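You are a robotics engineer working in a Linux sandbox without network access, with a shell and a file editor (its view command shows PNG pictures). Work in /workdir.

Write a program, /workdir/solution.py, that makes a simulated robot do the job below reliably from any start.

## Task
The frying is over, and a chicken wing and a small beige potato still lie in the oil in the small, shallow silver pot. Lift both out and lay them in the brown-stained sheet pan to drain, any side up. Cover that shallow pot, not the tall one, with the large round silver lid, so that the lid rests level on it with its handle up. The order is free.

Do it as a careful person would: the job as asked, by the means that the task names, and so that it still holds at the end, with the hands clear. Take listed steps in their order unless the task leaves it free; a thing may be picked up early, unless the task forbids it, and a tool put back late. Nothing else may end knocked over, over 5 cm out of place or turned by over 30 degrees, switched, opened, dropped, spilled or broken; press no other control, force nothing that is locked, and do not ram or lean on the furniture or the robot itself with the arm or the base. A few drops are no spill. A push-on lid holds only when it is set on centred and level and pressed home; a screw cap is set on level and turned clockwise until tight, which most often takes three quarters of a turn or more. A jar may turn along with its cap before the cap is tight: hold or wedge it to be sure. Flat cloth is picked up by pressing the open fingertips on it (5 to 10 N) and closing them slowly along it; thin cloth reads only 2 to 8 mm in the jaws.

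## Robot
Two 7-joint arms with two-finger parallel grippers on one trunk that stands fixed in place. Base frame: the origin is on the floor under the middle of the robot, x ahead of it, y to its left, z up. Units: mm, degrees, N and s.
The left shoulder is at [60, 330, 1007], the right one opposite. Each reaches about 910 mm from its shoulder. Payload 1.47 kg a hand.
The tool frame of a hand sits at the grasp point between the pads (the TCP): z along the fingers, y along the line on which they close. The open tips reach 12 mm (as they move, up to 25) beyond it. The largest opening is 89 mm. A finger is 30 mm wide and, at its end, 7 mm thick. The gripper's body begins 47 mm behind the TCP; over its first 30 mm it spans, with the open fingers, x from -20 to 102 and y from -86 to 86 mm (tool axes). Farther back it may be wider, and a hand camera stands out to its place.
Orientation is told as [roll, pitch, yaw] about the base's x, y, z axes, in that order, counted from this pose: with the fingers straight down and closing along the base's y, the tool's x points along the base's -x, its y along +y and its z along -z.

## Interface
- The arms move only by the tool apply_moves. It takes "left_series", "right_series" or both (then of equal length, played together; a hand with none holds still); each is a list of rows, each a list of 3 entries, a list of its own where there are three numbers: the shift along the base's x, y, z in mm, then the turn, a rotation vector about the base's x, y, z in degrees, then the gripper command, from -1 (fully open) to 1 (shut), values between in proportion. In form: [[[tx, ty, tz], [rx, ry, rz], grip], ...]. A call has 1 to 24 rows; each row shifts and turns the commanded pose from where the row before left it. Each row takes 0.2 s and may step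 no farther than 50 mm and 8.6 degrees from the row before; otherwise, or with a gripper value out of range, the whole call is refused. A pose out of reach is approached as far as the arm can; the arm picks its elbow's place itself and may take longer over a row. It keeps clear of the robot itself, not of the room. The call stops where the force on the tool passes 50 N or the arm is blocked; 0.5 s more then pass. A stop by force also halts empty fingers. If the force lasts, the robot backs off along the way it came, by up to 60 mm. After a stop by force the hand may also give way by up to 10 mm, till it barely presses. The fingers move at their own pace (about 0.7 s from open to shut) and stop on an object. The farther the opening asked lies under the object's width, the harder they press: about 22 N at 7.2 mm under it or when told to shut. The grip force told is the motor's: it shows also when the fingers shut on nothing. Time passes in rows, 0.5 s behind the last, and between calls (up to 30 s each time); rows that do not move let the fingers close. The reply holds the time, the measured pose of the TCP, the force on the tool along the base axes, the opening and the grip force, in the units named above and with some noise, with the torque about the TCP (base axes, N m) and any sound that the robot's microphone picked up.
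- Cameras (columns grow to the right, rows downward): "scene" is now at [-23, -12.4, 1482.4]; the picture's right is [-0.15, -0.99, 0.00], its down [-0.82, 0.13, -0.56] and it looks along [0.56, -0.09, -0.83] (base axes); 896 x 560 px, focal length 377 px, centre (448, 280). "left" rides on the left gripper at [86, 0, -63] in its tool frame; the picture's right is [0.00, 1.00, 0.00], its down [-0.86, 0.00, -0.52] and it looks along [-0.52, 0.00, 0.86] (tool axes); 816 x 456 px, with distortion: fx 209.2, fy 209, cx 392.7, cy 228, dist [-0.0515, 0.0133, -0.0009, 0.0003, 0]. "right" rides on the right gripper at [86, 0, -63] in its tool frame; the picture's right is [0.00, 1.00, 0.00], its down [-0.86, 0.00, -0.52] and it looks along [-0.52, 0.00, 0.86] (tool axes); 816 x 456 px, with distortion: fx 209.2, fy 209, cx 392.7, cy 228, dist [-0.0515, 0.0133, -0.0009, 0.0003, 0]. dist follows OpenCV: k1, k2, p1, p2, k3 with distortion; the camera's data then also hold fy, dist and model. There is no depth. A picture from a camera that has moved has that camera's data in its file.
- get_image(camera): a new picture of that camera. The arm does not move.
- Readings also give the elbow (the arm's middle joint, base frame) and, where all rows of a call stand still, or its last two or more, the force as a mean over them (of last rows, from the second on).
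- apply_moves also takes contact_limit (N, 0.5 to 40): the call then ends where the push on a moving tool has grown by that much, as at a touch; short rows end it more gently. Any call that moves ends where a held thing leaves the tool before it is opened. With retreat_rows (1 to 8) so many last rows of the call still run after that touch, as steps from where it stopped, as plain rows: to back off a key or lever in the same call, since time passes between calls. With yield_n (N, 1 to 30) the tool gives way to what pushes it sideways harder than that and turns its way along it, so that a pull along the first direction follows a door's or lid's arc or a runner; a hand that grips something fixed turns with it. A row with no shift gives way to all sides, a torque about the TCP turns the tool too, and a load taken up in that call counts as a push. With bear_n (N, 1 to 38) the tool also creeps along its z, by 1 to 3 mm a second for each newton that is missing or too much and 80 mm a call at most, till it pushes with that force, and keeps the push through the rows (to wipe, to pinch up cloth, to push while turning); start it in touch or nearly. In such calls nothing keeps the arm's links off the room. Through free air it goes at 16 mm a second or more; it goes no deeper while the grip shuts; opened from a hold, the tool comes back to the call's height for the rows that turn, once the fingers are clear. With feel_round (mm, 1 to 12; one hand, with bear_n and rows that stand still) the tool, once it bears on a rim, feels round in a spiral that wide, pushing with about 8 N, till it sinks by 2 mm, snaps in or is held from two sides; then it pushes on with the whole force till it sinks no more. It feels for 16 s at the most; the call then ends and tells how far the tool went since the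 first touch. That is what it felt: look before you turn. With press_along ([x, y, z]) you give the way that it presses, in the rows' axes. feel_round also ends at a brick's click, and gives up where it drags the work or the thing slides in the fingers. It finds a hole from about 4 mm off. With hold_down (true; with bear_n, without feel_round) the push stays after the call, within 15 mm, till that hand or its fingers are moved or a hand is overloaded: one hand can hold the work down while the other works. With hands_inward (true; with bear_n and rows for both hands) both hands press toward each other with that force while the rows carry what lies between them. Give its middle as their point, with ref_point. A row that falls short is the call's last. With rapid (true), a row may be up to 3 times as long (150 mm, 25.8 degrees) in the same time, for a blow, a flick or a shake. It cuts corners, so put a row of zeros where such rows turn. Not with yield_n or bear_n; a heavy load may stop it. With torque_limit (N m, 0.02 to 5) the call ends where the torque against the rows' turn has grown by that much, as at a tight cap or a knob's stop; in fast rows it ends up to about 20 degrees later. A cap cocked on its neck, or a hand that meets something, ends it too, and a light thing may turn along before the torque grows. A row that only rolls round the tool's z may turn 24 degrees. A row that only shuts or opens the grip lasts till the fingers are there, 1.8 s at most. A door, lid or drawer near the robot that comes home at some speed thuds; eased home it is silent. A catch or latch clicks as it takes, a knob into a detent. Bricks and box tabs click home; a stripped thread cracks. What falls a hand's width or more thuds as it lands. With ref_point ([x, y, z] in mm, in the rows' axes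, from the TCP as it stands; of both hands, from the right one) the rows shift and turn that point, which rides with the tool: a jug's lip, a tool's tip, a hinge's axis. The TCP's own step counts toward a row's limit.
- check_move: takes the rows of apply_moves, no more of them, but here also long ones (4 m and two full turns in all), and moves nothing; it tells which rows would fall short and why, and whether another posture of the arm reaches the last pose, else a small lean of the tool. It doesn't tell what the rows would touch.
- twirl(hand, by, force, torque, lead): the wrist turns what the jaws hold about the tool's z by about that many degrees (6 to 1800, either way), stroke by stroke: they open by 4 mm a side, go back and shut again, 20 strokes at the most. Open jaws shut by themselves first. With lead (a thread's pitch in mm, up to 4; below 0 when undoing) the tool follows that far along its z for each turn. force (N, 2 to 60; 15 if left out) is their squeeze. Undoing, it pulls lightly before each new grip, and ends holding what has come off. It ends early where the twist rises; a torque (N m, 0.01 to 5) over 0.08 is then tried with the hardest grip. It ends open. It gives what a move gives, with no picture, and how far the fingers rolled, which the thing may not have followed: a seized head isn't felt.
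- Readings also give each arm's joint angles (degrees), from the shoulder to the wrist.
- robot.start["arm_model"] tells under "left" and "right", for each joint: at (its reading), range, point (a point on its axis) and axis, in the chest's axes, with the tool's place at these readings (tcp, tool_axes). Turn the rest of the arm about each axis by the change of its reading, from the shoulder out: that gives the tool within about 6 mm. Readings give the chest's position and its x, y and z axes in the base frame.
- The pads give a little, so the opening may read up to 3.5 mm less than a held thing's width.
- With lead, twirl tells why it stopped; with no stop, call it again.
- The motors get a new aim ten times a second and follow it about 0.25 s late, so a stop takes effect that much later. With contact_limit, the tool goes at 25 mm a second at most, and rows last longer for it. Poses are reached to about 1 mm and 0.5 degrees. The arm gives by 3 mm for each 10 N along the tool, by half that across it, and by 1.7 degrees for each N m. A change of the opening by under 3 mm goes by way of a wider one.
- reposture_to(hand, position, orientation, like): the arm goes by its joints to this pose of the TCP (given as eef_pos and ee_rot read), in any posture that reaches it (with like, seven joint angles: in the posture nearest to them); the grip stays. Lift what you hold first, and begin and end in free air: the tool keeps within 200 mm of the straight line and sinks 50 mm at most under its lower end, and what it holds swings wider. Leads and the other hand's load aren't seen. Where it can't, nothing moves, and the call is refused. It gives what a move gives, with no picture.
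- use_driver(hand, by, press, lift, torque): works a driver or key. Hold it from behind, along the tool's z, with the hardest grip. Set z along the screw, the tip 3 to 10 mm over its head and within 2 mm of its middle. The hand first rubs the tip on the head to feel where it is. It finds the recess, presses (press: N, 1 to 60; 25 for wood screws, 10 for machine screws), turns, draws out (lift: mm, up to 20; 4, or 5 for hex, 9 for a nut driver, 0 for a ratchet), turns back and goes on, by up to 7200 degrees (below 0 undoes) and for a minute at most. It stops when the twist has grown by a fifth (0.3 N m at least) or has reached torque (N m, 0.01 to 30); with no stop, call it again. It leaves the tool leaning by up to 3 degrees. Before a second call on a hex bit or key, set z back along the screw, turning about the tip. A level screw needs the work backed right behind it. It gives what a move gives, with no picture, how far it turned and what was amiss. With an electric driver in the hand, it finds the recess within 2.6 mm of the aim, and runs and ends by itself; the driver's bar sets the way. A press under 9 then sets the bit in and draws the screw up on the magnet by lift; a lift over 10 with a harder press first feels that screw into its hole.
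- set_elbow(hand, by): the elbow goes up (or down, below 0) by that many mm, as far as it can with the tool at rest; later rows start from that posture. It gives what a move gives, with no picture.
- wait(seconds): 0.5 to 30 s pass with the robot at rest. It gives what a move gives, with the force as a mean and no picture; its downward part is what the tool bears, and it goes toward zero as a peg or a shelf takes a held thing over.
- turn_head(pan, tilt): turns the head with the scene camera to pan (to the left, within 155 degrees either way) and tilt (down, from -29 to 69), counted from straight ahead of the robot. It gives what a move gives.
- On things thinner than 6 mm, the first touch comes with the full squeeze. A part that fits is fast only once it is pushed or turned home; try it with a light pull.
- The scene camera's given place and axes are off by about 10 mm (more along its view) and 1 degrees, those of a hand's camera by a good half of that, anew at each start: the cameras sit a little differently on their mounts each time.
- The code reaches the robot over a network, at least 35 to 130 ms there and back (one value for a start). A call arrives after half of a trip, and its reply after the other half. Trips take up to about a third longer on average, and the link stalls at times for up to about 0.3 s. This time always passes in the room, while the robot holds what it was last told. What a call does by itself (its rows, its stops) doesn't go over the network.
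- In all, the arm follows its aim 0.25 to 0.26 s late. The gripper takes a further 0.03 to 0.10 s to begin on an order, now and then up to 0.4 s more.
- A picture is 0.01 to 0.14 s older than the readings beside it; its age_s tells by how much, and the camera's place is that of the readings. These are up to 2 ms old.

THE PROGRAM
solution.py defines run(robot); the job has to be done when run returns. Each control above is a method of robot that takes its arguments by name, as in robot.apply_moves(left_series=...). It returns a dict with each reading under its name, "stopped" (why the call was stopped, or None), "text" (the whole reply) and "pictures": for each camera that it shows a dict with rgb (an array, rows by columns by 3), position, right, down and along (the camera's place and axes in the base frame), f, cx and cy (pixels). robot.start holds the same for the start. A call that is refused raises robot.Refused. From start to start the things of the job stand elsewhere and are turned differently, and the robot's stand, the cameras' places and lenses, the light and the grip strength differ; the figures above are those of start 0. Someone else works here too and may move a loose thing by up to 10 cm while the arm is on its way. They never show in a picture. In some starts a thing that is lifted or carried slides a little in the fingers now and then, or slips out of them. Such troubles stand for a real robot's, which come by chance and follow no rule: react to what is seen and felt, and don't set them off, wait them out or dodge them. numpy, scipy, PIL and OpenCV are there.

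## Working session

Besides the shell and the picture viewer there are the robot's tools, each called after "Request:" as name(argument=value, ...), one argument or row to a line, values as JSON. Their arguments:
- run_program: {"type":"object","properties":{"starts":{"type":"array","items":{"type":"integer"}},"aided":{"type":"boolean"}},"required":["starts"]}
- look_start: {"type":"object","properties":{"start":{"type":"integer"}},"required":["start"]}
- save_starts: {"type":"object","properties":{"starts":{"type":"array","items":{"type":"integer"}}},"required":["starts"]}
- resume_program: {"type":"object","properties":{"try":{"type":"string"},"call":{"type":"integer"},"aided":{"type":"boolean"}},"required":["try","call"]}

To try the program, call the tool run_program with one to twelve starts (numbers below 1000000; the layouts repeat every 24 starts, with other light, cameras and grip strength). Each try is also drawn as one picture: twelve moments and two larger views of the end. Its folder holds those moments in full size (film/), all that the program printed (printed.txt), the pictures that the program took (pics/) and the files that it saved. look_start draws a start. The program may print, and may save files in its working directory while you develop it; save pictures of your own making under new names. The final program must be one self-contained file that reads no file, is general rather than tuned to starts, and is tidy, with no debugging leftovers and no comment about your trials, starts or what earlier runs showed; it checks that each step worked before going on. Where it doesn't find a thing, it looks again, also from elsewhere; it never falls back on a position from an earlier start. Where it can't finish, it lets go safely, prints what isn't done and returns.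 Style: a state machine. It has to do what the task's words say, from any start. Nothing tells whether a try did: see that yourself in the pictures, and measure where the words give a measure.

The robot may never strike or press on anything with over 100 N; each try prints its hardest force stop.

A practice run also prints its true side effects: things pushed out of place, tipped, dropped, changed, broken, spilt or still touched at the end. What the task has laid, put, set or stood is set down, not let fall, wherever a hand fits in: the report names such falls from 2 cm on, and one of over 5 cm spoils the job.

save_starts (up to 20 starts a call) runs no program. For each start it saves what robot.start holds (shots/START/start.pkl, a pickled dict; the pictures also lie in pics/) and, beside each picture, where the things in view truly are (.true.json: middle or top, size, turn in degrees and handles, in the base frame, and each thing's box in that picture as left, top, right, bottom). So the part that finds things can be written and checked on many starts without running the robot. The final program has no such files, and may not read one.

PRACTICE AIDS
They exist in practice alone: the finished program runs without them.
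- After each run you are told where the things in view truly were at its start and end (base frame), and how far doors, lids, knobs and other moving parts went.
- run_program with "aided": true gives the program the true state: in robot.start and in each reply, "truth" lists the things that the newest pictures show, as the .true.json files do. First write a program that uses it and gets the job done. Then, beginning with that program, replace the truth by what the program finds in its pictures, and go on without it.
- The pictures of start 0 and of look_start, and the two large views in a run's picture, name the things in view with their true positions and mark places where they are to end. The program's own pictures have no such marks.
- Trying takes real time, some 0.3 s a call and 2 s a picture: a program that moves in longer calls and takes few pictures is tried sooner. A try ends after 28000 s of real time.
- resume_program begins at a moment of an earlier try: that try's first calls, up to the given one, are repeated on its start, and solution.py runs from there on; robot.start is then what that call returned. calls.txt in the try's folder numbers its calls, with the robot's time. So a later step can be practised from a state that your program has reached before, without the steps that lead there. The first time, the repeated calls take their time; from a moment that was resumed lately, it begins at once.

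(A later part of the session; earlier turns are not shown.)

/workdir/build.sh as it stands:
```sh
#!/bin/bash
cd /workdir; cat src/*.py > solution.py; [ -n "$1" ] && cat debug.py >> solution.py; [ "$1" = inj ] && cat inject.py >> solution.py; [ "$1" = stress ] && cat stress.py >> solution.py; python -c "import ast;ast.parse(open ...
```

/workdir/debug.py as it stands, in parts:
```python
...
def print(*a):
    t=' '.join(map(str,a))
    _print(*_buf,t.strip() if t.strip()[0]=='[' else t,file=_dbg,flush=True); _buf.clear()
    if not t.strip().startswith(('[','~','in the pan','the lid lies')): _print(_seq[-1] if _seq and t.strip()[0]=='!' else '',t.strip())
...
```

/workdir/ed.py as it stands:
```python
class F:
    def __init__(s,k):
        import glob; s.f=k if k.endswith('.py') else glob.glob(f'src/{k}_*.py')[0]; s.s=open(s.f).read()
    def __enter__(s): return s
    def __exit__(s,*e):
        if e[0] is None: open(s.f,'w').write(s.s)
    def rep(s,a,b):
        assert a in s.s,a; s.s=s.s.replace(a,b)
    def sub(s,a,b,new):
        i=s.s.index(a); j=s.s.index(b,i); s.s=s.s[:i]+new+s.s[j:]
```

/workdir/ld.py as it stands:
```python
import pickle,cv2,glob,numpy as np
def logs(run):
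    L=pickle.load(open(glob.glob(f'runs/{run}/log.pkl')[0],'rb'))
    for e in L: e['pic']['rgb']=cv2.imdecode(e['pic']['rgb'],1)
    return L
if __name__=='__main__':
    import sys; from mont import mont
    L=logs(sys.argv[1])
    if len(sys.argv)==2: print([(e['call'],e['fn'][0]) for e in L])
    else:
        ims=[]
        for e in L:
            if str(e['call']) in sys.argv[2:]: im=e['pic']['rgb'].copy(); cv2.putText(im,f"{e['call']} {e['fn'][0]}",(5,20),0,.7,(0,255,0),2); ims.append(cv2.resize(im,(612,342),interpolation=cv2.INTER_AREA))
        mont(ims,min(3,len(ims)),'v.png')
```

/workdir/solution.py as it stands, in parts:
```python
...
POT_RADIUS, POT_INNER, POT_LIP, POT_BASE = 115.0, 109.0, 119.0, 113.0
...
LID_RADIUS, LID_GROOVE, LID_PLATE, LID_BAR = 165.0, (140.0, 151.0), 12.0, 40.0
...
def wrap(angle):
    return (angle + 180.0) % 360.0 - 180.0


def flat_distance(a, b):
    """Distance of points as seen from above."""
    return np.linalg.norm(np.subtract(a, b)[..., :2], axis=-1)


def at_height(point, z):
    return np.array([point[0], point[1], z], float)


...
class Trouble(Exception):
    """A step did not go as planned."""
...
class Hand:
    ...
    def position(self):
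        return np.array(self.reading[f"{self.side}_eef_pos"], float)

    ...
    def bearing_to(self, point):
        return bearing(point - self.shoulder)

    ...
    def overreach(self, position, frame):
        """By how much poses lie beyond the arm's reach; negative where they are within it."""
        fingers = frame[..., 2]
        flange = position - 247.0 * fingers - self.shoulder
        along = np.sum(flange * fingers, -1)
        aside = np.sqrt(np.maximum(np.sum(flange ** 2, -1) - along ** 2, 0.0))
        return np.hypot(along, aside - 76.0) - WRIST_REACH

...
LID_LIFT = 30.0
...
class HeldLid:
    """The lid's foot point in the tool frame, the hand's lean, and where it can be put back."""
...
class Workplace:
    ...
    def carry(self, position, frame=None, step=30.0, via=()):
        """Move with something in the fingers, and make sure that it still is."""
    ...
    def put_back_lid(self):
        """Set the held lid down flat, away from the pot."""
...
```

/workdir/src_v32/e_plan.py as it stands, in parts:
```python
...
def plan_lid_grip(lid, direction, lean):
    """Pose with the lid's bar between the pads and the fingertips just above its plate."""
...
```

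```bash
cd /workdir && ls runs/038_start62 runs/038_start62/film; cat runs/038_start62/stress.txt; cat runs/038_start62/printed.txt | tail -50; python ld.py 038_start62; cat runs/038_start62/calls.txt | cut -c1-150 | tail -130 | head -100
```

```text
runs/038_start62:
calls.txt
dbg.txt
film
film.png
log.pkl
pics
printed.txt
solution.py
stress.txt

runs/038_start62/film:
00_0s.png
01_17s.png
02_29s.png
03_40s.png
04_58s.png
05_81s.png
06_100s.png
07_120s.png
08_151s.png
09_193s.png
10_224s.png
11_255s.png
ML (array([-1.,  0., -1.]), np.float64(0.2)) 0.90
track pick_lid 0.73 [0 0]
pi t 0
sag1 co t 0
sag1 co t 6
sag20 drop at 320 -> [683.0, -71.0, 788.0] d 316.0 tilt 5 pot moved 1.0
ML (array([-0.,  1., -0.]), np.float64(5.3)) 0.93
pi t 6
fl t 0
ML (array([-0.,  0., -1.]), np.float64(0.0)) 0.95
track pick_lid 0.79 [0 0]
pi t 0
sag1 co t 3
sag8 co t 3
sag8 drop at 130 -> [801.0, -70.0, 830.0] d 246.0 tilt 24 pot moved 1.0
ML (array([-1.,  1., -1.]), np.float64(23.6)) 0.97
ML (array([-0.,  1., -1.]), np.float64(23.8)) 0.92
pi t 29
fl t 26
ML (array([-0.,  0., -1.]), np.float64(0.0)) 0.93
track pick_lid 0.76 [0 0]
pi t 0
sag2 co t 2
sag6 co t 2
sag4 co t 2
track check_lid 0.67 [0 0]
 cover_pot: (injected slip)
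 check_lid: the lid does not lie level on the pot
 cover_pot: (injected slip)
 check_lid: the lid does not lie level on the pot
 not done: the potato is not in the pan; the wing is not in the pan
 C r s PL CV REC cl PL flatten_lid PL CV REC cl PL flatten_lid PL CV cl c
[(5, 'head_view'), (9, 'calibrate'), (11, 'calibrate'), (13, 'calibrate'), (15, 'calibrate'), (16, 'head_view'), (18, 'look_into_pot'), (23, 'head_view'), (24, 'sight_pot'), (25, 'head_view'), (27, 'locate_lid'), (29, 'locate_lid'), (33, 'pick_lid'), (35, 'head_view'), (41, 'lid_sag'), (43, 'lid_sag'), (45, 'lid_sag'), (50, 'c'), (55, 'look_from_above'), (57, 'locate_lid'), (59, 'locate_lid'), (62, 'pick_lid'), (76, 'locate_lid'), (78, 'locate_lid'), (82, 'pick_lid'), (84, 'head_view'), (90, 'lid_sag'), (92, 'lid_sag'), (94, 'lid_sag'), (99, 'c'), (104, 'look_from_above'), (106, 'locate_lid'), (108, 'locate_lid'), (110, 'locate_lid'), (112, 'locate_lid'), (115, 'pick_lid'), (130, 'locate_lid'), (132, 'locate_lid'), (136, 'pick_lid'), (138, 'head_view'), (144, 'lid_sag'), (146, 'lid_sag'), (148, 'lid_sag'), (157, 'look_from_above'), (162, 'head_view'), (166, 'look_from_above')]
40 62.5 s apply_moves
41 62.6 s get_image
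42 64.9 s apply_moves
43 65.0 s get_image
44 66.9 s apply_moves
45 67.1 s get_image
46 68.2 s apply_moves
47 69.2 s apply_moves
48 70.5 s apply_moves
49 71.7 s apply_moves
50 71.8 s get_image
51 73.1 s apply_moves
52 74.3 s apply_moves
53 75.6 s apply_moves
54 78.4 s apply_moves
55 78.6 s get_image
56 80.7 s apply_moves
57 80.8 s get_image
58 82.3 s apply_moves
59 82.4 s get_image
60 84.1 s apply_moves
61 86.5 s apply_moves
62 86.7 s get_image
63 90.8 s apply_moves
64 93.0 s apply_moves
65 94.0 s apply_moves
66 95.2 s apply_moves
67 97.1 s apply_moves
68 99.7 s apply_moves
69 102.7 s apply_moves
70 104.2 s apply_moves
71 105.2 s apply_moves
72 106.8 s apply_moves
73 108.3 s apply_moves
74 109.5 s apply_moves
75 112.2 s apply_moves
76 112.3 s get_image
77 113.8 s apply_moves
78 113.9 s get_image
79 114.5 s check_move
80 115.7 s apply_moves
81 118.5 s apply_moves
82 118.7 s get_image
83 119.8 s turn_head
84 120.0 s get_image
85 124.1 s apply_moves
86 126.0 s apply_moves
87 127.1 s apply_moves
88 128.3 s apply_moves
89 130.2 s apply_moves
90 130.3 s get_image
91 132.6 s apply_moves
92 132.7 s get_image
93 134.6 s apply_moves
94 134.7 s get_image
95 137.4 s apply_moves
96 138.7 s apply_moves
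97 139.9 s apply_moves
98 141.1 s apply_moves
99 141.3 s get_image
100 142.5 s apply_moves
101 143.8 s apply_moves
102 145.0 s apply_moves
103 146.8 s apply_moves
104 147.0 s get_image
105 148.8 s apply_moves
106 149.0 s get_image
107 150.6 s apply_moves
108 150.8 s get_image
109 152.6 s apply_moves
110 152.9 s get_image
111 154.5 s apply_moves
112 154.6 s get_image
113 156.3 s apply_moves
114 158.1 s apply_moves
115 158.3 s get_image
116 159.6 s apply_moves
117 165.0 s apply_moves
118 169.9 s apply_moves
119 170.9 s apply_moves
120 172.2 s apply_moves
121 174.0 s apply_moves
122 177.7 s apply_moves
123 182.5 s apply_moves
124 183.5 s apply_moves
125 184.6 s apply_moves
126 186.2 s apply_moves
127 187.4 s apply_moves
128 188.7 s apply_moves
129 191.3 s apply_moves
130 191.4 s get_image
131 192.9 s apply_moves
132 193.1 s get_image
133 193.6 s check_move
134 195.1 s apply_moves
135 197.9 s apply_moves
136 198.1 s get_image
137 199.3 s turn_head
138 199.4 s get_image
139 203.5 s apply_moves
```

```bash
cd /workdir && cat runs/038_start62/dbg.txt | sed -n 1,400p | cut -c1-220 | awk '$1>=99 && $1<=131' | head -60; python ld.py 038_start62 99 104 112 115 130 166
```

```text
(no output)
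```

View /workdir/v.png

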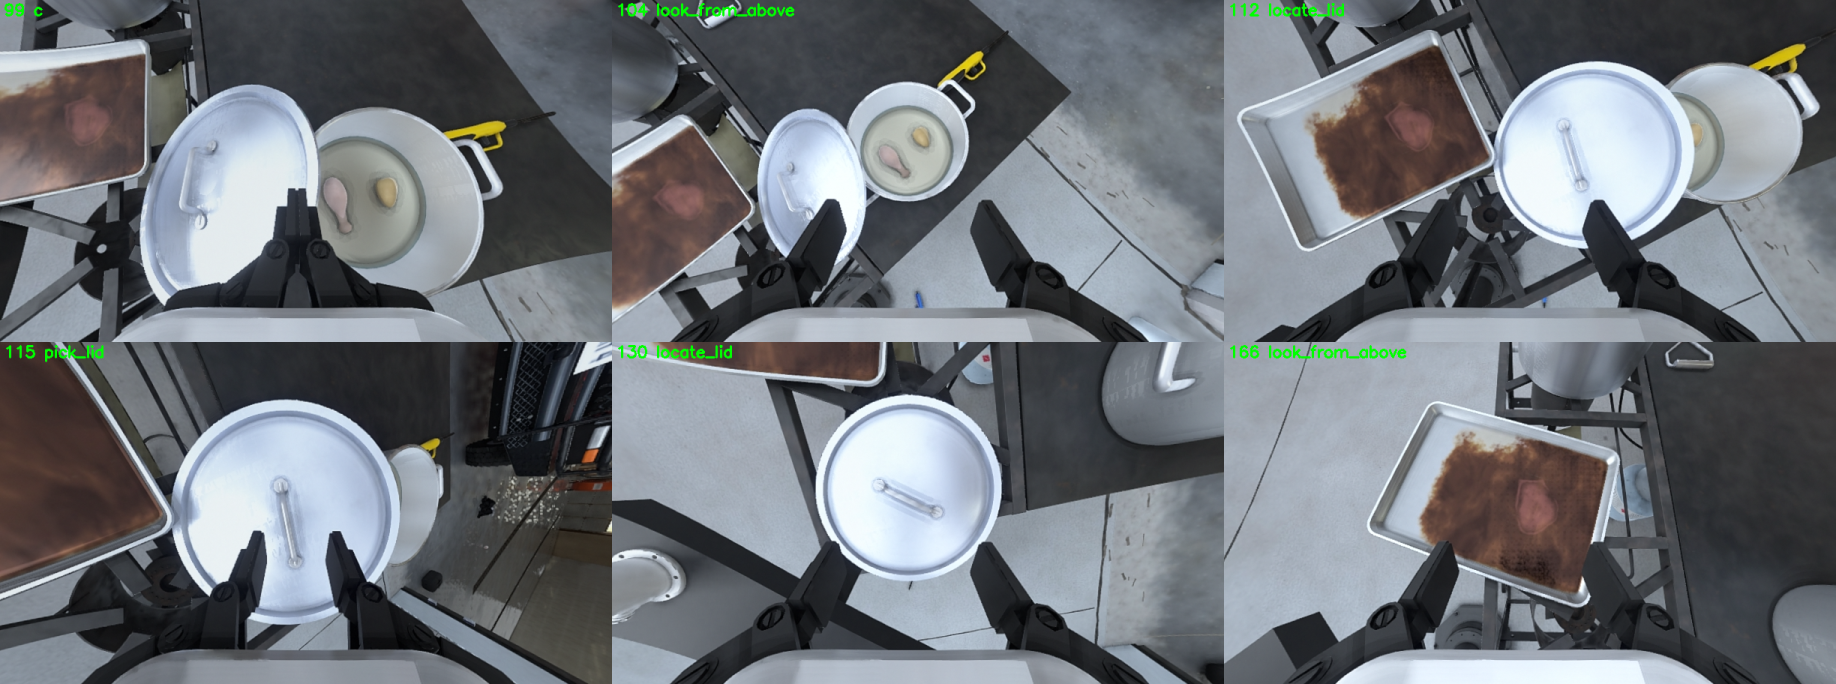

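View /workdir/runs/038_start62/film.png

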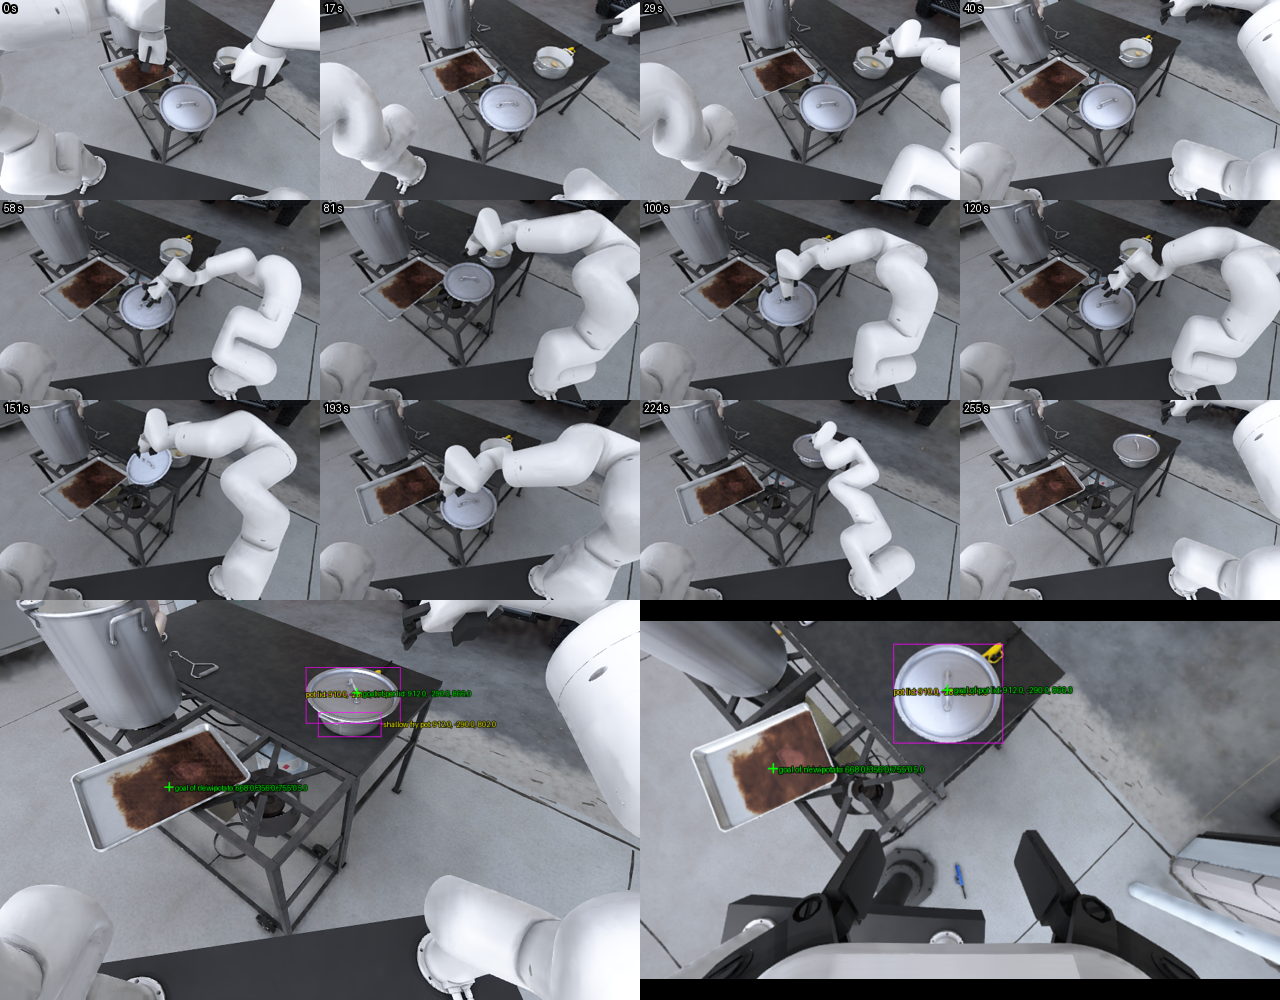

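```bash
cd /workdir && cat debug.py | head -120; wc runs/038_start62/dbg.txt; tail -c 5000 runs/038_start62/dbg.txt
```

```text
# ---- development only
import pickle as _pk, time as _tm
class _Spy:
    def __init__(s,r): s.r=r; s.start=r.start; s.Refused=r.Refused; s.T={}; s.n=0; s.t=0; s.log=[]; s.job=None; s.state=''; s.see(r.start)
    def see(s,d):
        for t in d.get('truth') or []:
            k=[k for k in('wing','potato','lid','fry pot','pan','') if k in t['name']][0].replace('fry ','')
            if not k or 'centre' not in t: continue
            p=np.array(t['centre'])
            if k in s.T and np.linalg.norm(p-s.T[k][0])>4 and not (s.job and s.job.held): print('   ~',k,s.T[k][0],'->',p,'yaw',t.get('yaw'),'tilt',t.get('tilt'),'call',s.n)
            s.T[k]=(p,t.get('yaw'))
    def __getattr__(s,n):
        f=getattr(s.r,n)
        def g(**k):
            d=f(**k); s.n+=1; s.t=d.get('t',s.t); s.see(d)
            if d.get('stopped') and 'as much as was asked' not in d['stopped']: print('   ! stop',s.n,d['stopped'][:150])
            snd=[l for l in d.get('text','').split('\n') if 'sound' in l.lower() or 'heard' in l.lower()]
            if snd: print('   ! ',snd[0][:100],s.n)
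            if n=='get_image':
                import inspect
                j=s.job; fn=[x.function for x in inspect.stack()[1:7] if x.function not in('look','look_at','g')]
                p=dict(list(d['pictures'].values())[0]); p['rgb']=cv2.imencode('.png',p['rgb'])[1]
                s.log.append(dict(pic=p,cam=k['camera'],call=s.n,fn=fn,T=dict(s.T),mount=j.hand.mount if j.hand else None,white=j.white,pot=j.pot,pan=j.pan and (j.pan.centre,j.pan.yaw),held=type(j.held).__name__))
            return d
        return g
_print=print; _buf=[]; _dbg=open('dbg.txt','w'); _seq=[]
def print(*a):
    t=' '.join(map(str,a))
    _print(*_buf,t.strip() if t.strip()[0]=='[' else t,file=_dbg,flush=True); _buf.clear()
    if not t.strip().startswith(('[','~','in the pan','the lid lies')): _print(_seq[-1] if _seq and t.strip()[0]=='!' else '',t.strip())
def run(robot):
    np.set_printoptions(precision=1,suppress=True,linewidth=200)
    spy=_Spy(robot); job=spy.job=Job(spy)
    for name in Job.MOST_VISITS:
        def wrap_(f,name=name):
            def g():
                _buf.append(name); _seq.append(name); r=f(); h=job.hand; o=''
                if name in('calibrate','inspect_pot','cover_pot','check_lid') and 'pot' in spy.T: o+=f' potErr {job.pot-spy.T["pot"][0]+[0,0,50]}'
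                if name=='calibrate': o+=f' mount {h.mount}'
                if r=='pick_piece' and name!='pick_piece': G=job.grasp; o+=f' {G.piece.name} cl {G.clearance:.0f} w {G.width:.0f} polar {h.to_polar(G.position,G.frame).round()}'
                if name in('pick_piece','pick_lid'): o+=f' width {h.opening} q {np.round(h.reading[h.side+"_joint angles"])}'
                if h and (h.flipped or h.reading[h.side+'_joint angles'][5]<6): o+=f' WRIST {np.round(h.reading[h.side+"_joint angles"])}'
                print(f'     [{spy.n} t={spy.t:.0f}]'+o); return r
            return g
        setattr(job,name,wrap_(getattr(job,name)))
    if 'truth' in robot.start and 'inject' in globals(): inject(job,spy)
    try: job.run()
    finally:
        _pk.dump(spy.log,open('log.pkl','wb'))
        _print(' '.join(dict(survey='',calibrate='C',inspect_pot='i',draw_pot='DRAW',shift_piece='sh',fetch_piece='FETCH',pick_piece='P',lay_piece='L',check_pan='c',seek_piece='SEEK',return_pot='r',sight_pot='s',pick_lid='PL',cover_pot='CV',check_lid='cl',recover='REC').get(s,s) for s in _seq))
  23  179 1026 runs/038_start62/dbg.txt
survey [5 t=10]
calibrate [15 t=28] potErr [-0.1  0.9 -1.3] mount [-1.6  5.4  1.   0.4  0.2 -0.5]
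return_pot [18 t=32]
sight_pot [24 t=39]
pick_lid [40 t=62] width 7.9 q [-38.  51.  63. 114.  -0.  43. -96.]
cover_pot cover_pot: (injected slip)
recover [52 t=74]
check_lid check_lid: the lid does not lie level on the pot
[55 t=78] potErr [-0.   0.5 -1.3]
pick_lid [67 t=97] width 7.7 q [  3.  48.  28.  75. -22.  57. -48.]
flatten_lid [72 t=107]
pick_lid [89 t=130] width 8.2 q [ -20.   29.   43.  122.   43.   36. -116.]
cover_pot cover_pot: (injected slip)
recover [101 t=144]
check_lid check_lid: the lid does not lie level on the pot
[104 t=147] potErr [-0.   0.5 -1.3]
pick_lid [121 t=174] width 7.7 q [ 36.  64. -24.  44.  -6.  56.   2.]
flatten_lid [126 t=186]
pick_lid [143 t=210] width 8.0 q [  19.   22.   -1.  120.   63.   50. -128.]
cover_pot [154 t=226] potErr [-0.   0.5 -1.3]
check_lid [164 t=243] potErr [-0.   0.5 -1.3]
check_pan [166 t=247]
not done: the potato is not in the pan; the wing is not in the pan
```

```bash
cd /workdir && grep -n "^LID_\|^POT_\|^PAN_\|MOST_LID" src/*.py | head; tail -3 runs/038_start62/solution.py | cut -c1-400
cat > e1.py <<'EOF'
from ed import F
with F('f') as f:
    f.rep('''        """Lay down a lid that was leaning, to take it afresh with a grip that reaches the pot."""
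        self.put_back_lid()
''','''        """Lay down a lid that was leaning, to take it afresh with a grip that reaches the pot."""
        hand = self.hand
        clear_of_rim = self.rim_height + LID_BAR + LID_LIFT
        if flat_distance(self.lid, self.pot) < LID_RADIUS + POT_RADIUS + 50 and hand.position[2] < clear_of_rim:
            self.carry(at_height(hand.position, clear_of_rim), step=12)
        self.put_back_lid()
''')
EOF
PYTHONPATH=. python e1.py && ./build.sh dev && cat lidtest.py >> solution.py && tail -1 runs/038_start62/solution.py >> solution.py && tail -2 solution.py | cut -c1-300
```

```text
src/a_geom.py:18:POT_RADIUS, POT_INNER, POT_LIP, POT_BASE = 115.0, 109.0, 119.0, 113.0
src/a_geom.py:19:POT_HEIGHT, POT_FLOOR, POT_HANDLE_HEIGHT = 100.0, 3.5, 88.0
src/a_geom.py:20:LID_RADIUS, LID_GROOVE, LID_PLATE, LID_BAR = 165.0, (140.0, 151.0), 12.0, 40.0
src/a_geom.py:21:PAN_HALF, PAN_RIM, PAN_FLOOR = (227.0, 164.0), 24.0, 3.0
src/c_find.py:3:LID_RINGS = [(LID_RADIUS, LID_PLATE, 1.0), (LID_GROOVE[0], LID_PLATE, 0.5), (LID_GROOVE[1], LID_PLATE, -0.5)]
src/c_find.py:4:MOST_LID_SLOPE = 3.0
src/c_find.py:60:    if foot is None or slope(fit_tilted_rim([view], foot + LID_PLATE * UP, LEVEL, LID_RADIUS)[1]) > MOST_LID_SLOPE:
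src/f_job.py:8:LID_LIFT = 30.0
src/f_job.py:629:        leaning, upward = slope(tilt) > MOST_LID_SLOPE, tilt[:, 2]
def _sag(self): s=_ls(self); _print(f'sag{s:.0f}',end=' ',file=_OUT[0]); return s
Workplace.lid_sag=_sag; _SPY=[]; _OUT=[]
DROPS={_k(316,-210):[135],_k(375,-155):[125],_k(442,305):[130,250],_k(524,-242):[100,345],_k(508,-41):[320,130],_k(292,-249):[150,60]}
1669 solution.py
Workplace.lid_sag=_sag; _SPY=[]; _OUT=[]
DROPS={_k(316,-210):[135],_k(375,-155):[125],_k(442,305):[130,250],_k(524,-242):[100,345],_k(508,-41):[320,130],_k(292,-249):[150,60]}
```

Request:
run_program(
  starts=[62,14,38,4,21],
  aided=true,
)

```text
start 62: the program ran to its end; ended at 269 s after 194 calls; force stops 0; side effects: none; picture: runs/039_start62/film.png
truly, at the start (base frame, mm): stained sheet pan top [707.0, 328.0, 755.0], turned 43.0 degrees; new potato middle [944.0, -327.0, 771.0], turned -135.0 degrees; pot lid middle [508.0, -41.0, 775.0], turned 111.0 degrees; shallow fry pot middle [912.0, -290.0, 802.0], turned -45.0 degrees; stained sheet pan middle [707.0, 328.0, 765.0], turned 45.0 degrees
truly, at the end (base frame, mm): chicken wing middle [879.0, -261.0, 772.0], turned -135.0 degrees; stained sheet pan top [707.0, 328.0, 755.0], turned 43.0 degrees; new potato middle [944.0, -328.0, 771.0], turned -135.0 degrees; pot lid middle [836.0, -64.0, 830.0], turned 21.0 degrees; shallow fry pot middle [912.0, -290.0, 802.0], turned -45.0 degrees
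truly, parts that move: yellow lighter trigger slides from 0 (shut) to 9 (open) mm: -0 at the start, -0 to -0 on the way, -0 at the end
 cover_pot: (injected slip)
 check_lid: the lid does not lie level on the pot
 pick_lid: the load has slipped out of the fingers
 check_lid: the lid does not lie level on the pot
 cover_pot: (injected slip)
 check_lid: the lid does not lie level on the pot
 pick_lid: the move fell short
 check_lid: the lid does not lie level on the pot
 pick_lid: the move fell short
 check_lid: the lid does not lie level on the pot
 pick_lid: the move fell short
 check_lid: the lid does not lie level on the pot
 pick_lid: the move fell short
 check_lid: the lid does not lie level on the pot
 pick_lid: the move fell short
 not done: the potato is not in the pan; the wing is not in the pan; the pot is not covered
 C r s PL CV REC cl PL REC cl PL flatten_lid PL CV REC cl PL REC cl PL REC cl PL REC cl PL REC cl PL

start 14: the program ran to its end; ended at 254 s after 172 calls; force stops 0; side effects: none; picture: runs/039_start14/film.png
truly, at the start (base frame, mm): stained sheet pan top [707.0, 328.0, 755.0], turned 43.0 degrees; new potato middle [944.0, -328.0, 771.0], turned -135.0 degrees; pot lid middle [508.0, -41.0, 775.0], turned 111.0 degrees; shallow fry pot middle [912.0, -290.0, 802.0], turned -45.0 degrees; stained sheet pan middle [707.0, 328.0, 765.0], turned 44.0 degrees
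truly, at the end (base frame, mm): stained sheet pan top [707.0, 328.0, 755.0], turned 43.0 degrees; pot lid middle [913.0, -291.0, 875.0], turned 3.0 degrees; shallow fry pot middle [912.0, -290.0, 802.0], turned -45.0 degrees
truly, parts that move: yellow lighter trigger slides from 0 (shut) to 9 (open) mm: -0 at the start, -0 to -0 on the way, -0 at the end
 cover_pot: (injected slip)
 check_lid: the lid does not lie level on the pot
 cover_pot: (injected slip)
 check_lid: the lid does not lie level on the pot
 not done: the potato is not in the pan; the wing is not in the pan
 C r s PL CV REC cl PL flatten_lid PL CV REC cl PL flatten_lid PL CV cl c

start 38: the program ran to its end; ended at 251 s after 172 calls; force stops 0; side effects: none; picture: runs/039_start38/film.png
truly, at the start (base frame, mm): stained sheet pan top [707.0, 328.0, 755.0], turned 43.0 degrees; new potato middle [944.0, -327.0, 771.0], turned -135.0 degrees; pot lid middle [508.0, -41.0, 775.0], turned 111.0 degrees; shallow fry pot middle [912.0, -290.0, 802.0], turned -45.0 degrees
truly, at the end (base frame, mm): stained sheet pan top [707.0, 329.0, 755.0], turned 44.0 degrees; pot lid middle [915.0, -289.0, 875.0], turned 3.0 degrees; shallow fry pot middle [912.0, -290.0, 802.0], turned -45.0 degrees
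truly, parts that move: yellow lighter trigger slides from 0 (shut) to 9 (open) mm: -0 at the start, -0 to -0 on the way, -0 at the end
 cover_pot: (injected slip)
 check_lid: the lid does not lie level on the pot
 cover_pot: (injected slip)
 check_lid: the lid does not lie level on the pot
 not done: the potato is not in the pan; the wing is not in the pan
 C r s PL CV REC cl PL flatten_lid PL CV REC cl PL flatten_lid PL CV cl c

start 4: the program ran to its end; ended at 306 s after 209 calls; force stops 0; side effects: none; picture: runs/039_start4/film.png
truly, at the start (base frame, mm): stained sheet pan top [408.0, 758.0, 755.0], turned -90.0 degrees; new potato middle [899.0, 436.0, 771.0], turned -90.0 degrees; pot lid middle [442.0, 305.0, 775.0], turned -56.0 degrees; shallow fry pot middle [850.0, 440.0, 802.0], turned 0.0 degrees; stained sheet pan middle [408.0, 758.0, 765.0], turned -89.0 degrees
truly, at the end (base frame, mm): stained sheet pan top [408.0, 758.0, 755.0], turned -90.0 degrees; pot lid middle [851.0, 440.0, 875.0], turned -172.0 degrees; shallow fry pot middle [850.0, 440.0, 802.0], turned 0.0 degrees
truly, parts that move: yellow lighter trigger slides from 0 (shut) to 9 (open) mm: -0 at the start, -0 to -0 on the way, -0 at the end
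 cover_pot: (injected slip)
 check_lid: the lid does not lie level on the pot
cover_pot ! stop 107 stopped in row 7 (left hand): the held thing left the tool; the commanded pose is now the measured one
 cover_pot: the move was stopped: stopped in row 7 (left hand): the held thing left the tool; the commanded pose is now the measured one
 check_lid: the lid does not lie level on the pot
 cover_pot: (injected slip)
 check_lid: the lid does not lie level on the pot
 not done: the potato is not in the pan; the wing is not in the pan
 C r s PL CV REC cl PL flatten_lid PL CV REC cl PL CV REC cl PL flatten_lid PL CV cl c

start 21: the program ran to its end; ended at 146 s after 97 calls; force stops 0; side effects: none; picture: runs/039_start21/film.png
truly, at the start (base frame, mm): stained sheet pan top [754.0, 106.0, 755.0], turned -135.0 degrees; new potato middle [873.0, -469.0, 771.0], turned -135.0 degrees; pot lid middle [524.0, -242.0, 775.0], turned -132.0 degrees; shallow fry pot middle [842.0, -431.0, 802.0], turned -45.0 degrees
truly, at the end (base frame, mm): stained sheet pan top [754.0, 106.0, 755.0], turned -135.0 degrees; new potato middle [873.0, -469.0, 771.0], turned -135.0 degrees; pot lid middle [842.0, -432.0, 875.0], turned -8.0 degrees; shallow fry pot middle [842.0, -431.0, 802.0], turned -45.0 degrees
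truly, parts that move: yellow lighter trigger slides from 0 (shut) to 9 (open) mm: -0 at the start, -0 to -0 on the way, -0 at the end
 cover_pot: (injected slip)
 check_lid: the lid lies off the pot's middle
 not done: the potato is not in the pan; the wing is not in the pan
 C r s PL CV REC cl PL CV cl c
```

```bash
cd /workdir && grep -n "def plan_lid_grip" -A16 src/e_plan.py; cat runs/039_start62/stress.txt
cat > e1.py <<'EOF'
from ed import F
with F('f') as f:
    f.rep('''        """A grip square to a leaning lid, for laying it flat in its first place with its bar sideways."""
        radial = self.hand.bearing_to(self.lid)
        turned = wrap(2 * (bar - radial)) / 2
        position, frame = plan_lid_grip(self.lid, radial + turned, 0.0)
        sideways = self.hand.bearing_to(self.lid_home) + np.copysign(65, turned)
        held = HeldLid((self.lid - position) @ frame, sideways, 0.0, self.lid_home)
        return self.lid + tilt @ (position - self.lid), tilt @ frame, held
''','''        """A grip on a leaning lid, as square as the reach allows, for laying it flat in its first place."""
        hand = self.hand
        radial = hand.bearing_to(self.lid)
        turned = wrap(2 * (bar - radial)) / 2
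        sideways = hand.bearing_to(self.lid_home) + np.copysign(65, turned)
        for lean in range(0, 45, 4):
            position, frame = plan_lid_grip(self.lid, radial + turned, lean)
            held = HeldLid((self.lid - position) @ frame, sideways, lean, self.lid_home)
            position, frame = self.lid + tilt @ (position - self.lid), tilt @ frame
            if hand.overreach(position + 90 * tilt[:, 2], frame) < 0:
                return position, frame, held
        raise Trouble("the fallen lid is out of reach")
''')
EOF
PYTHONPATH=. python e1.py && ./build.sh dev && cat lidtest.py >> solution.py && tail -1 runs/038_start62/solution.py >> solution.py
```

```text
177:def plan_lid_grip(lid, direction, lean):
178-    """Pose with the lid's bar between the pads and the fingertips just above its plate."""
179-    frame = tool_frame(direction, lean)
180-    lowest = 3 + 15 * frame[2, 0]
181-    depth = (LID_BAR - LID_PLATE - lowest) / -frame[2, 2]
182-    return lid + LID_BAR * UP - frame[:, 2] * (finger_tip(8.0) - depth), frame
183-
184-
ML (array([-1.,  1., -1.]), np.float64(0.0)) 0.90
track pick_lid 0.74 [0 0]
pi t 0
sag1 co t 0
sag0 co t 0
sag0 drop at 320 -> [684.0, -74.0, 815.0] d 314.0 tilt 16 pot moved 1.0
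ML (array([ 0.,  0., -0.]), np.float64(15.6)) 0.93
ML (array([ 1.,  0., -0.]), np.float64(17.5)) 0.93
pi t 13
fl t 13
fl t 5
ML (array([-0., -0., -1.]), np.float64(0.1)) 0.93
track pick_lid 0.76 [0 0]
pi t 0
sag1 co t 1
sag2 co t 1
sag0 drop at 130 -> [836.0, -64.0, 830.0] d 238.0 tilt 23 pot moved 1.0
ML (array([-1.,  1., -1.]), np.float64(22.5)) 0.97
ML (array([-0.,  1., -0.]), np.float64(22.6)) 0.92
ML (array([-1.,  1., -1.]), np.float64(22.4)) 0.97
ML (array([-0.,  1., -0.]), np.float64(22.5)) 0.92
ML (array([-1.,  1., -1.]), np.float64(22.4)) 0.97
ML (array([-0.,  1., -0.]), np.float64(22.7)) 0.91
ML (array([-1.,  1., -1.]), np.float64(22.4)) 0.97
ML (array([-0.,  1., -1.]), np.float64(22.5)) 0.92
ML (array([-1.,  1., -1.]), np.float64(22.4)) 0.97
ML (array([-0.,  1., -0.]), np.float64(22.6)) 0.92
1674 solution.py
```

Request:
run_program(
  starts=[62,14,0,1,7],
  aided=true,
)

```text
start 62: the program ran to its end; ended at 264 s after 171 calls; force stops 0; side effects: none; picture: runs/040_start62/film.png
truly, at the start (base frame, mm): stained sheet pan top [707.0, 328.0, 755.0], turned 43.0 degrees; new potato middle [944.0, -327.0, 771.0], turned -135.0 degrees; pot lid middle [508.0, -41.0, 775.0], turned 111.0 degrees; shallow fry pot middle [912.0, -290.0, 802.0], turned -45.0 degrees; stained sheet pan middle [707.0, 328.0, 765.0], turned 45.0 degrees
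truly, at the end (base frame, mm): stained sheet pan top [707.0, 328.0, 755.0], turned 43.0 degrees; new potato middle [944.0, -327.0, 771.0], turned -135.0 degrees; pot lid middle [912.0, -290.0, 875.0], turned 3.0 degrees; shallow fry pot middle [912.0, -290.0, 802.0], turned -45.0 degrees
truly, parts that move: yellow lighter trigger slides from 0 (shut) to 9 (open) mm: -0 at the start, -0 to -0 on the way, -0 at the end
 cover_pot: (injected slip)
 check_lid: the lid does not lie level on the pot
 cover_pot: (injected slip)
 check_lid: the lid does not lie level on the pot
 not done: the potato is not in the pan; the wing is not in the pan
 C r s PL CV REC cl PL flatten_lid PL CV REC cl PL flatten_lid PL CV cl c

start 14: the program ran to its end; ended at 242 s after 169 calls; force stops 0; side effects: none; picture: runs/040_start14/film.png
truly, at the start (base frame, mm): stained sheet pan top [707.0, 328.0, 755.0], turned 43.0 degrees; new potato middle [944.0, -328.0, 771.0], turned -135.0 degrees; pot lid middle [508.0, -41.0, 775.0], turned 111.0 degrees; shallow fry pot middle [912.0, -290.0, 802.0], turned -45.0 degrees; stained sheet pan middle [707.0, 328.0, 765.0], turned 44.0 degrees
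truly, at the end (base frame, mm): stained sheet pan top [707.0, 329.0, 755.0], turned 43.0 degrees; pot lid middle [915.0, -294.0, 875.0], turned 2.0 degrees; shallow fry pot middle [913.0, -291.0, 802.0], turned -45.0 degrees
truly, parts that move: yellow lighter trigger slides from 0 (shut) to 9 (open) mm: -0 at the start, -0 to -0 on the way, -0 at the end
 cover_pot: (injected slip)
 check_lid: the lid does not lie level on the pot
 cover_pot: (injected slip)
 check_lid: the lid does not lie level on the pot
 not done: the potato is not in the pan; the wing is not in the pan
 C r s PL CV REC cl PL flatten_lid PL CV REC cl PL flatten_lid PL CV cl c

start 0: the program ran to its end; ended at 179 s after 121 calls; force stops 0; side effects: none; picture: runs/040_start0/film.png
truly, at the start (base frame, mm): chicken wing middle [773.0, -508.0, 772.0], turned -135.0 degrees; stained sheet pan top [718.0, 0.0, 755.0], turned -135.0 degrees; new potato middle [838.0, -575.0, 771.0], turned -135.0 degrees; pot lid middle [316.0, -210.0, 775.0], turned -64.0 degrees; shallow fry pot middle [806.0, -537.0, 802.0], turned -45.0 degrees
truly, at the end (base frame, mm): stained sheet pan top [718.0, 0.0, 755.0], turned -135.0 degrees; new potato middle [838.0, -575.0, 771.0], turned -135.0 degrees; pot lid middle [808.0, -536.0, 875.0], turned -16.0 degrees; shallow fry pot middle [806.0, -537.0, 802.0], turned -45.0 degrees
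truly, parts that move: yellow lighter trigger slides from 0 (shut) to 9 (open) mm: -0 at the start, -0 to -0 on the way, -0 at the end
 cover_pot: (injected slip)
 check_lid: the lid does not lie level on the pot
 not done: the potato is not in the pan; the wing is not in the pan
 C r s PL CV REC cl PL flatten_lid PL CV cl c

start 1: the program ran to its end; ended at 180 s after 121 calls; force stops 0; side effects: none; picture: runs/040_start1/film.png
truly, at the start (base frame, mm): stained sheet pan top [754.0, 106.0, 755.0], turned -135.0 degrees; new potato middle [873.0, -469.0, 771.0], turned -135.0 degrees; pot lid middle [375.0, -155.0, 775.0], turned -37.0 degrees; shallow fry pot middle [842.0, -431.0, 802.0], turned -45.0 degrees
truly, at the end (base frame, mm): stained sheet pan top [754.0, 106.0, 755.0], turned -135.0 degrees; new potato middle [874.0, -469.0, 771.0], turned -135.0 degrees; pot lid middle [841.0, -433.0, 875.0], turned -7.0 degrees; shallow fry pot middle [842.0, -431.0, 802.0], turned -45.0 degrees
truly, parts that move: yellow lighter trigger slides from 0 (shut) to 9 (open) mm: -0 at the start, -0 to -0 on the way, -0 at the end
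 cover_pot: (injected slip)
 check_lid: the lid does not lie level on the pot
 not done: the potato is not in the pan; the wing is not in the pan
 C r s PL CV REC cl PL flatten_lid PL CV cl c

start 7: the program ran to its end; ended at 214 s after 148 calls; force stops 0; side effects: none; picture: runs/040_start7/film.png
truly, at the start (base frame, mm): stained sheet pan top [683.0, -35.0, 755.0], turned -135.0 degrees; new potato middle [803.0, -611.0, 771.0], turned -135.0 degrees; pot lid middle [292.0, -249.0, 775.0], turned 86.0 degrees; shallow fry pot middle [771.0, -573.0, 802.0], turned -45.0 degrees; stained sheet pan middle [683.0, -35.0, 765.0], turned -134.0 degrees
truly, at the end (base frame, mm): stained sheet pan top [683.0, -35.0, 755.0], turned -135.0 degrees; new potato middle [803.0, -611.0, 771.0], turned -135.0 degrees; pot lid middle [772.0, -573.0, 875.0], turned -19.0 degrees; shallow fry pot middle [771.0, -573.0, 802.0], turned -45.0 degrees
truly, parts that move: yellow lighter trigger slides from 0 (shut) to 9 (open) mm: -0 at the start, -0 to -0 on the way, -0 at the end
 cover_pot: (injected slip)
 check_lid: the lid does not lie level on the pot
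 cover_pot: (injected slip)
 check_lid: the lid lies off the pot's middle
 not done: the potato is not in the pan; the wing is not in the pan
 C r s PL CV REC cl PL flatten_lid PL CV REC cl PL CV cl c
```

```bash
cd /workdir && ./build.sh && awk 'length>116{print FILENAME": "FNR}' solution.py; python - <<'EOF'
import ast,re,collections
src=open('solution.py').read(); t=ast.parse(src)
names=collections.Counter(re.findall(r'[A-Za-z_]\w*',src))
for n in ast.walk(t):
    if isinstance(n,(ast.FunctionDef,ast.ClassDef)) and names[n.name]<2: print('unused def',n.name)
for n in t.body:
    if isinstance(n,ast.Assign):
        for x in ast.walk(n.targets[0]):
            if isinstance(x,ast.Name) and names[x.id]<2: print('unused const',x.id)
    if isinstance(n,(ast.Import,ast.ImportFrom)):
        for a in n.names:
            if names[(a.asname or a.name)]<2: print('unused import',a.name)
top={n.name for n in t.body if isinstance(n,(ast.FunctionDef,ast.ClassDef))}
for f in ast.walk(t):
    if isinstance(f,ast.FunctionDef):
        st={x.id for x in ast.walk(f) if isinstance(x,ast.Name) and isinstance(x.ctx,ast.Store)}|{a.arg for a in f.args.args}
        ld={x.id for x in ast.walk(f) if isinstance(x,ast.Name) and isinstance(x.ctx,ast.Load)}
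        if st&top: print('shadow',f.name,st&top)
        u=st-ld-{'_','self'}
        if u: print('unused local',f.name,u)
EOF
grep -n -i "open(\|pickle\|truth\|debug\|trial\|start [0-9]\|TODO" solution.py; cat src/a_geom.py src/b_vision.py
```

```text
1622 solution.py
"""Lift a chicken wing and a potato out of the shallow pot into the sheet pan, then cover the pot.

Units are mm, degrees and newtons, in the robot's base frame unless a name says otherwise.
"""
from collections import Counter
from copy import copy
from dataclasses import dataclass
from itertools import chain

import cv2
import numpy as np
from scipy import ndimage
from scipy.optimize import least_squares
from scipy.spatial import ConvexHull, cKDTree
from scipy.spatial.transform import Rotation

# Sizes of the things; heights count from the surface that the thing stands on.
POT_RADIUS, POT_INNER, POT_LIP, POT_BASE = 115.0, 109.0, 119.0, 113.0
POT_HEIGHT, POT_FLOOR, POT_HANDLE_HEIGHT = 100.0, 3.5, 88.0
LID_RADIUS, LID_GROOVE, LID_PLATE, LID_BAR = 165.0, (140.0, 151.0), 12.0, 40.0
PAN_HALF, PAN_RIM, PAN_FLOOR = (227.0, 164.0), 24.0, 3.0
FOOD_RADIUS = 17.0
WORK_HEIGHTS = np.arange(690.0, 820.0, 15.0)
NEAR_HEIGHTS = np.arange(-36.0, 37.0, 12.0)

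UP = np.array([0.0, 0.0, 1.0])
LEVEL = np.eye(3)


# ---------------------------------------------------------------------------- geometry

def rotation(vector):
    """Rotation matrix of a rotation vector in degrees."""
    return Rotation.from_rotvec(np.array(vector, float), degrees=True).as_matrix()


def turn_between(start, end):
    """Rotation vector, in degrees, that takes one orientation to another."""
    return Rotation.from_matrix(end @ start.T).as_rotvec(degrees=True)


def slope(tilt):
    """Degrees by which a rotation tips what was level."""
    return np.degrees(np.arcsin(np.hypot(*tilt[:2, 2])))


def heading(angle):
    """Level unit vector(s) at an angle from the x axis."""
    angle = np.radians(angle)
    return np.stack([np.cos(angle), np.sin(angle), np.zeros_like(angle)], -1)


def bearing(vector):
    return float(np.degrees(np.arctan2(vector[1], vector[0])))


def wrap(angle):
    return (angle + 180.0) % 360.0 - 180.0


def flat_distance(a, b):
    """Distance of points as seen from above."""
    return np.linalg.norm(np.subtract(a, b)[..., :2], axis=-1)


def at_height(point, z):
    return np.array([point[0], point[1], z], float)


# ---------------------------------------------------------------------------- vision

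RIM_SAMPLES = 120


class View:
    """A picture and its camera; `mount` corrects the camera's stated pose (shift, then turn)."""

    def __init__(self, picture, mount=np.zeros(6)):
        self.picture = picture
        axes = np.array([picture["right"], picture["down"], picture["along"]], float).T
        self.position = np.array(picture["position"], float) + axes @ mount[:3]
        self.axes = axes @ rotation(mount[3:])
        self.focal = np.array([picture["f"], picture.get("fy", picture["f"])], float)
        self.middle = np.array([picture["cx"], picture["cy"]], float)
        self.distortion = picture.get("dist", np.zeros(5))

    def levelled(self, pivot, tilt):
        """The view with the world turned about a pivot, so that a thing with this tilt lies level."""
        view = copy(self)
        view.position, view.axes = pivot + (self.position - pivot) @ tilt, tilt.T @ self.axes
        return view

    def project(self, points):
        """Pixels of points; far outside the picture for those beside or behind the camera."""
        local = (np.asarray(points, float) - self.position) @ self.axes
        ahead = local[..., 2] > 0.3 * np.linalg.norm(local, axis=-1)
        x, y = np.moveaxis(local[..., :2] / np.where(ahead, local[..., 2], np.inf)[..., None], -1, 0)
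        k1, k2, p1, p2, k3 = self.distortion
        r2 = x * x + y * y
        scale = 1 + r2 * (k1 + r2 * (k2 + r2 * k3))
        bent = np.stack([x * scale + 2 * p1 * x * y + p2 * (r2 + 2 * x * x),
                         y * scale + 2 * p2 * x * y + p1 * (r2 + 2 * y * y)], -1)
        return np.where(ahead[..., None], bent * self.focal + self.middle, -1000.0)

    def sample(self, points):
        """Colours at a 2-D array of points, and whether each lies in the picture."""
        pixels = self.project(points).astype(np.float32)
        rgb = np.asarray(self.picture["rgb"], np.float32)
        inside = ((pixels >= 0) & (pixels <= [rgb.shape[1] - 1, rgb.shape[0] - 1])).all(-1)
        return cv2.remap(rgb, pixels, None, cv2.INTER_LINEAR, borderMode=cv2.BORDER_REPLICATE), inside

    def brightness(self, points):
        """Log brightness, so that contrasts do not depend on the exposure."""
        colours, inside = self.sample(points)
        return np.log(colours.mean(-1) + 20.0), inside


def plane_grid(centre, half, step):
    """Points of a level square about `centre`; rows run along x and columns along y."""
    ticks = np.arange(-(half // step), half // step + 1) * step
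    x, y = np.meshgrid(ticks, ticks, indexing="ij")
    return np.stack([x, y, np.zeros_like(x)], -1) + np.asarray(centre, float)


def edge_field(view, grid):
    """Directions in which the picture darkens on a grid; strong edges have unit length."""
    level, inside = view.brightness(grid)
    level = cv2.GaussianBlur(level, (0, 0), 0.9)
    fall = -np.stack(np.gradient(level), -1)
    valid = ndimage.binary_erosion(inside, iterations=2)[..., None]
    return (valid * fall / (np.linalg.norm(fall, axis=-1, keepdims=True) + 0.02)).astype(np.float32)


def ring_score(view, grid, radius):
    """For every grid point, how well a bright disc of this radius about it fits the picture."""
    step = grid[1, 0, 0] - grid[0, 0, 0]
    offsets = plane_grid(np.zeros(3), radius + 3 * step, step)[..., :2]
    distance = np.linalg.norm(offsets, axis=-1, keepdims=True)
    weight = np.exp(-0.5 * ((distance - radius) / (0.7 * step)) ** 2)
    kernel = (weight / weight.sum() * offsets / np.maximum(distance, 1.0)).astype(np.float32)
    field = edge_field(view, grid)
    return sum(cv2.filter2D(field[..., i], -1, kernel[..., i], borderType=cv2.BORDER_CONSTANT)
               for i in (0, 1))


def search_rings(view, rings, around, half, heights):
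    """Foot point and score of the best match of coaxial rings (radius, height, weight)."""
    best = (None, -np.inf)
    for height in heights:
        grid = plane_grid(at_height(around, height), half + rings[0][0], 4.0)
        score = sum(weight * ring_score(view, grid + lift * UP, radius) for radius, lift, weight in rings)
        score[np.abs(grid[..., :2] - around[:2]).max(-1) > half] = -1.0
        index = np.unravel_index(score.argmax(), score.shape)
        if score[index] > best[1]:
            best = (grid[index], float(score[index]))
    return best


def rim_travel(before, after, centre, radius):
    """How far a rim has moved between two pictures of a fixed camera, or None if it is hidden."""
    half, step = 150.0, 2.0
    near = plane_grid(centre, radius + 12, step)
    band = np.abs(flat_distance(near, centre) - radius) < 10
    pattern = edge_field(before, near) * band[..., None]
    field = edge_field(after, plane_grid(centre, radius + 12 + half, step))
    score = cv2.matchTemplate(field, pattern, cv2.TM_CCORR) / np.sum(pattern ** 2)
    index = np.unravel_index(score.argmax(), score.shape)
    return np.append(np.array(index) * step - half, 0.0) if score[index] > 0.45 else None


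def rim_points(view, centre, radius, reach):
    """Points near a circle where the picture darkens most sharply on the way outward."""
    outward = heading(np.linspace(0.0, 360.0, RIM_SAMPLES, endpoint=False))
    offsets = np.arange(-reach - 2, reach + 2.1, 0.5)
    level, inside = view.brightness(centre + outward[:, None] * (radius + offsets)[:, None])
    fall = -ndimage.gaussian_filter1d(np.exp(level), 2.0, axis=1, order=1)[:, 4:-4]
    rows, peak = np.arange(len(fall)), fall.argmax(1).clip(1, fall.shape[1] - 2)
    before, top, after = (fall[rows, peak + i] for i in (-1, 0, 1))
    keep = inside.all(1) & (top > 1.5) & (top >= np.maximum(before, after))
    shift = 0.25 * (before - after) / np.minimum(before - 2 * top + after, -1e-6)
    return (centre + outward * (radius + offsets[4:-4][peak] + shift)[:, None])[keep]


def rim_misfit(centre, radius, origin, rays):
    """How far outside a level circle each ray passes."""
    hits = origin + rays * ((centre - origin)[2] / rays[:, 2:])
    return flat_distance(hits, centre) - radius


def fit_rim(view, centre, radius):
    """Middle of a level rim of known radius, and the share of the rim that confirms it."""
    for reach in (12, 5):
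        rays = rim_points(view, centre, radius, reach) - view.position
        if len(rays) < 20:
            return centre, 0.0
        centre = least_squares(rim_misfit, centre, args=(radius, view.position, rays), loss="cauchy", f_scale=0.8).x
    return centre, np.sum(np.abs(rim_misfit(centre, radius, view.position, rays)) < 1.5) / RIM_SAMPLES


def fit_tilted_rim(views, centre, tilt, radius):
    """Middle and tilt of a rim of known radius, and the share of the rim that confirms them."""
    def misfit(x):
        turn = rotation([*x[3:], 0.0])
        return np.concatenate([rim_misfit(x[:3] @ turn, radius, view.position @ turn, rays @ turn)
                               for view, rays in zip(views, bundles)])

    for reach in (16, 10, 5):
        levels = [view.levelled(centre, tilt) for view in views]
        bundles = [(rim_points(level, centre, radius, reach) - level.position) @ tilt.T for level in levels]
        if sum(map(len, bundles)) < 20:
            return centre, tilt, 0.0
        fit = least_squares(misfit, [*centre, *turn_between(LEVEL, tilt)[:2]], loss="cauchy", f_scale=0.8)
        centre, tilt = fit.x[:3], rotation([*fit.x[3:], 0.0])
    return centre, tilt, np.sum(np.abs(fit.fun) < 1.5) / (RIM_SAMPLES * len(views))


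def calibrate_mount(pictures, centres, radius):
    """Camera correction under which one rim, seen from several sides, is in one place.

    Returns the correction, the rim's middle and the worst picture's share of fitting points.
    """
    sights = []
    for picture, centre in zip(pictures, centres):
        view = View(picture)
        points = rim_points(view, centre, radius, 4)
        points = points[np.abs(rim_misfit(centre, radius, view.position, points - view.position)) < 2]
        sights.append((picture, (points - view.position) @ view.axes))

    def misfits(x):
        views = [(View(picture, x[3:]), local) for picture, local in sights]
        return [rim_misfit(x[:3], radius, v.position, local @ v.axes.T) for v, local in views]

    prior = np.array([0.25, 0.25, 0.15, 2.0, 2.0, 2.0])
    start = np.r_[np.mean(centres, 0), np.zeros(6)]
    fit = least_squares(lambda x: np.concatenate(misfits(x) + [x[3:] * prior]), start,
                        loss="soft_l1", f_scale=0.8).x
    return fit[3:], fit[:3], min(np.mean(np.abs(m) < 1.2) for m in misfits(fit))
```

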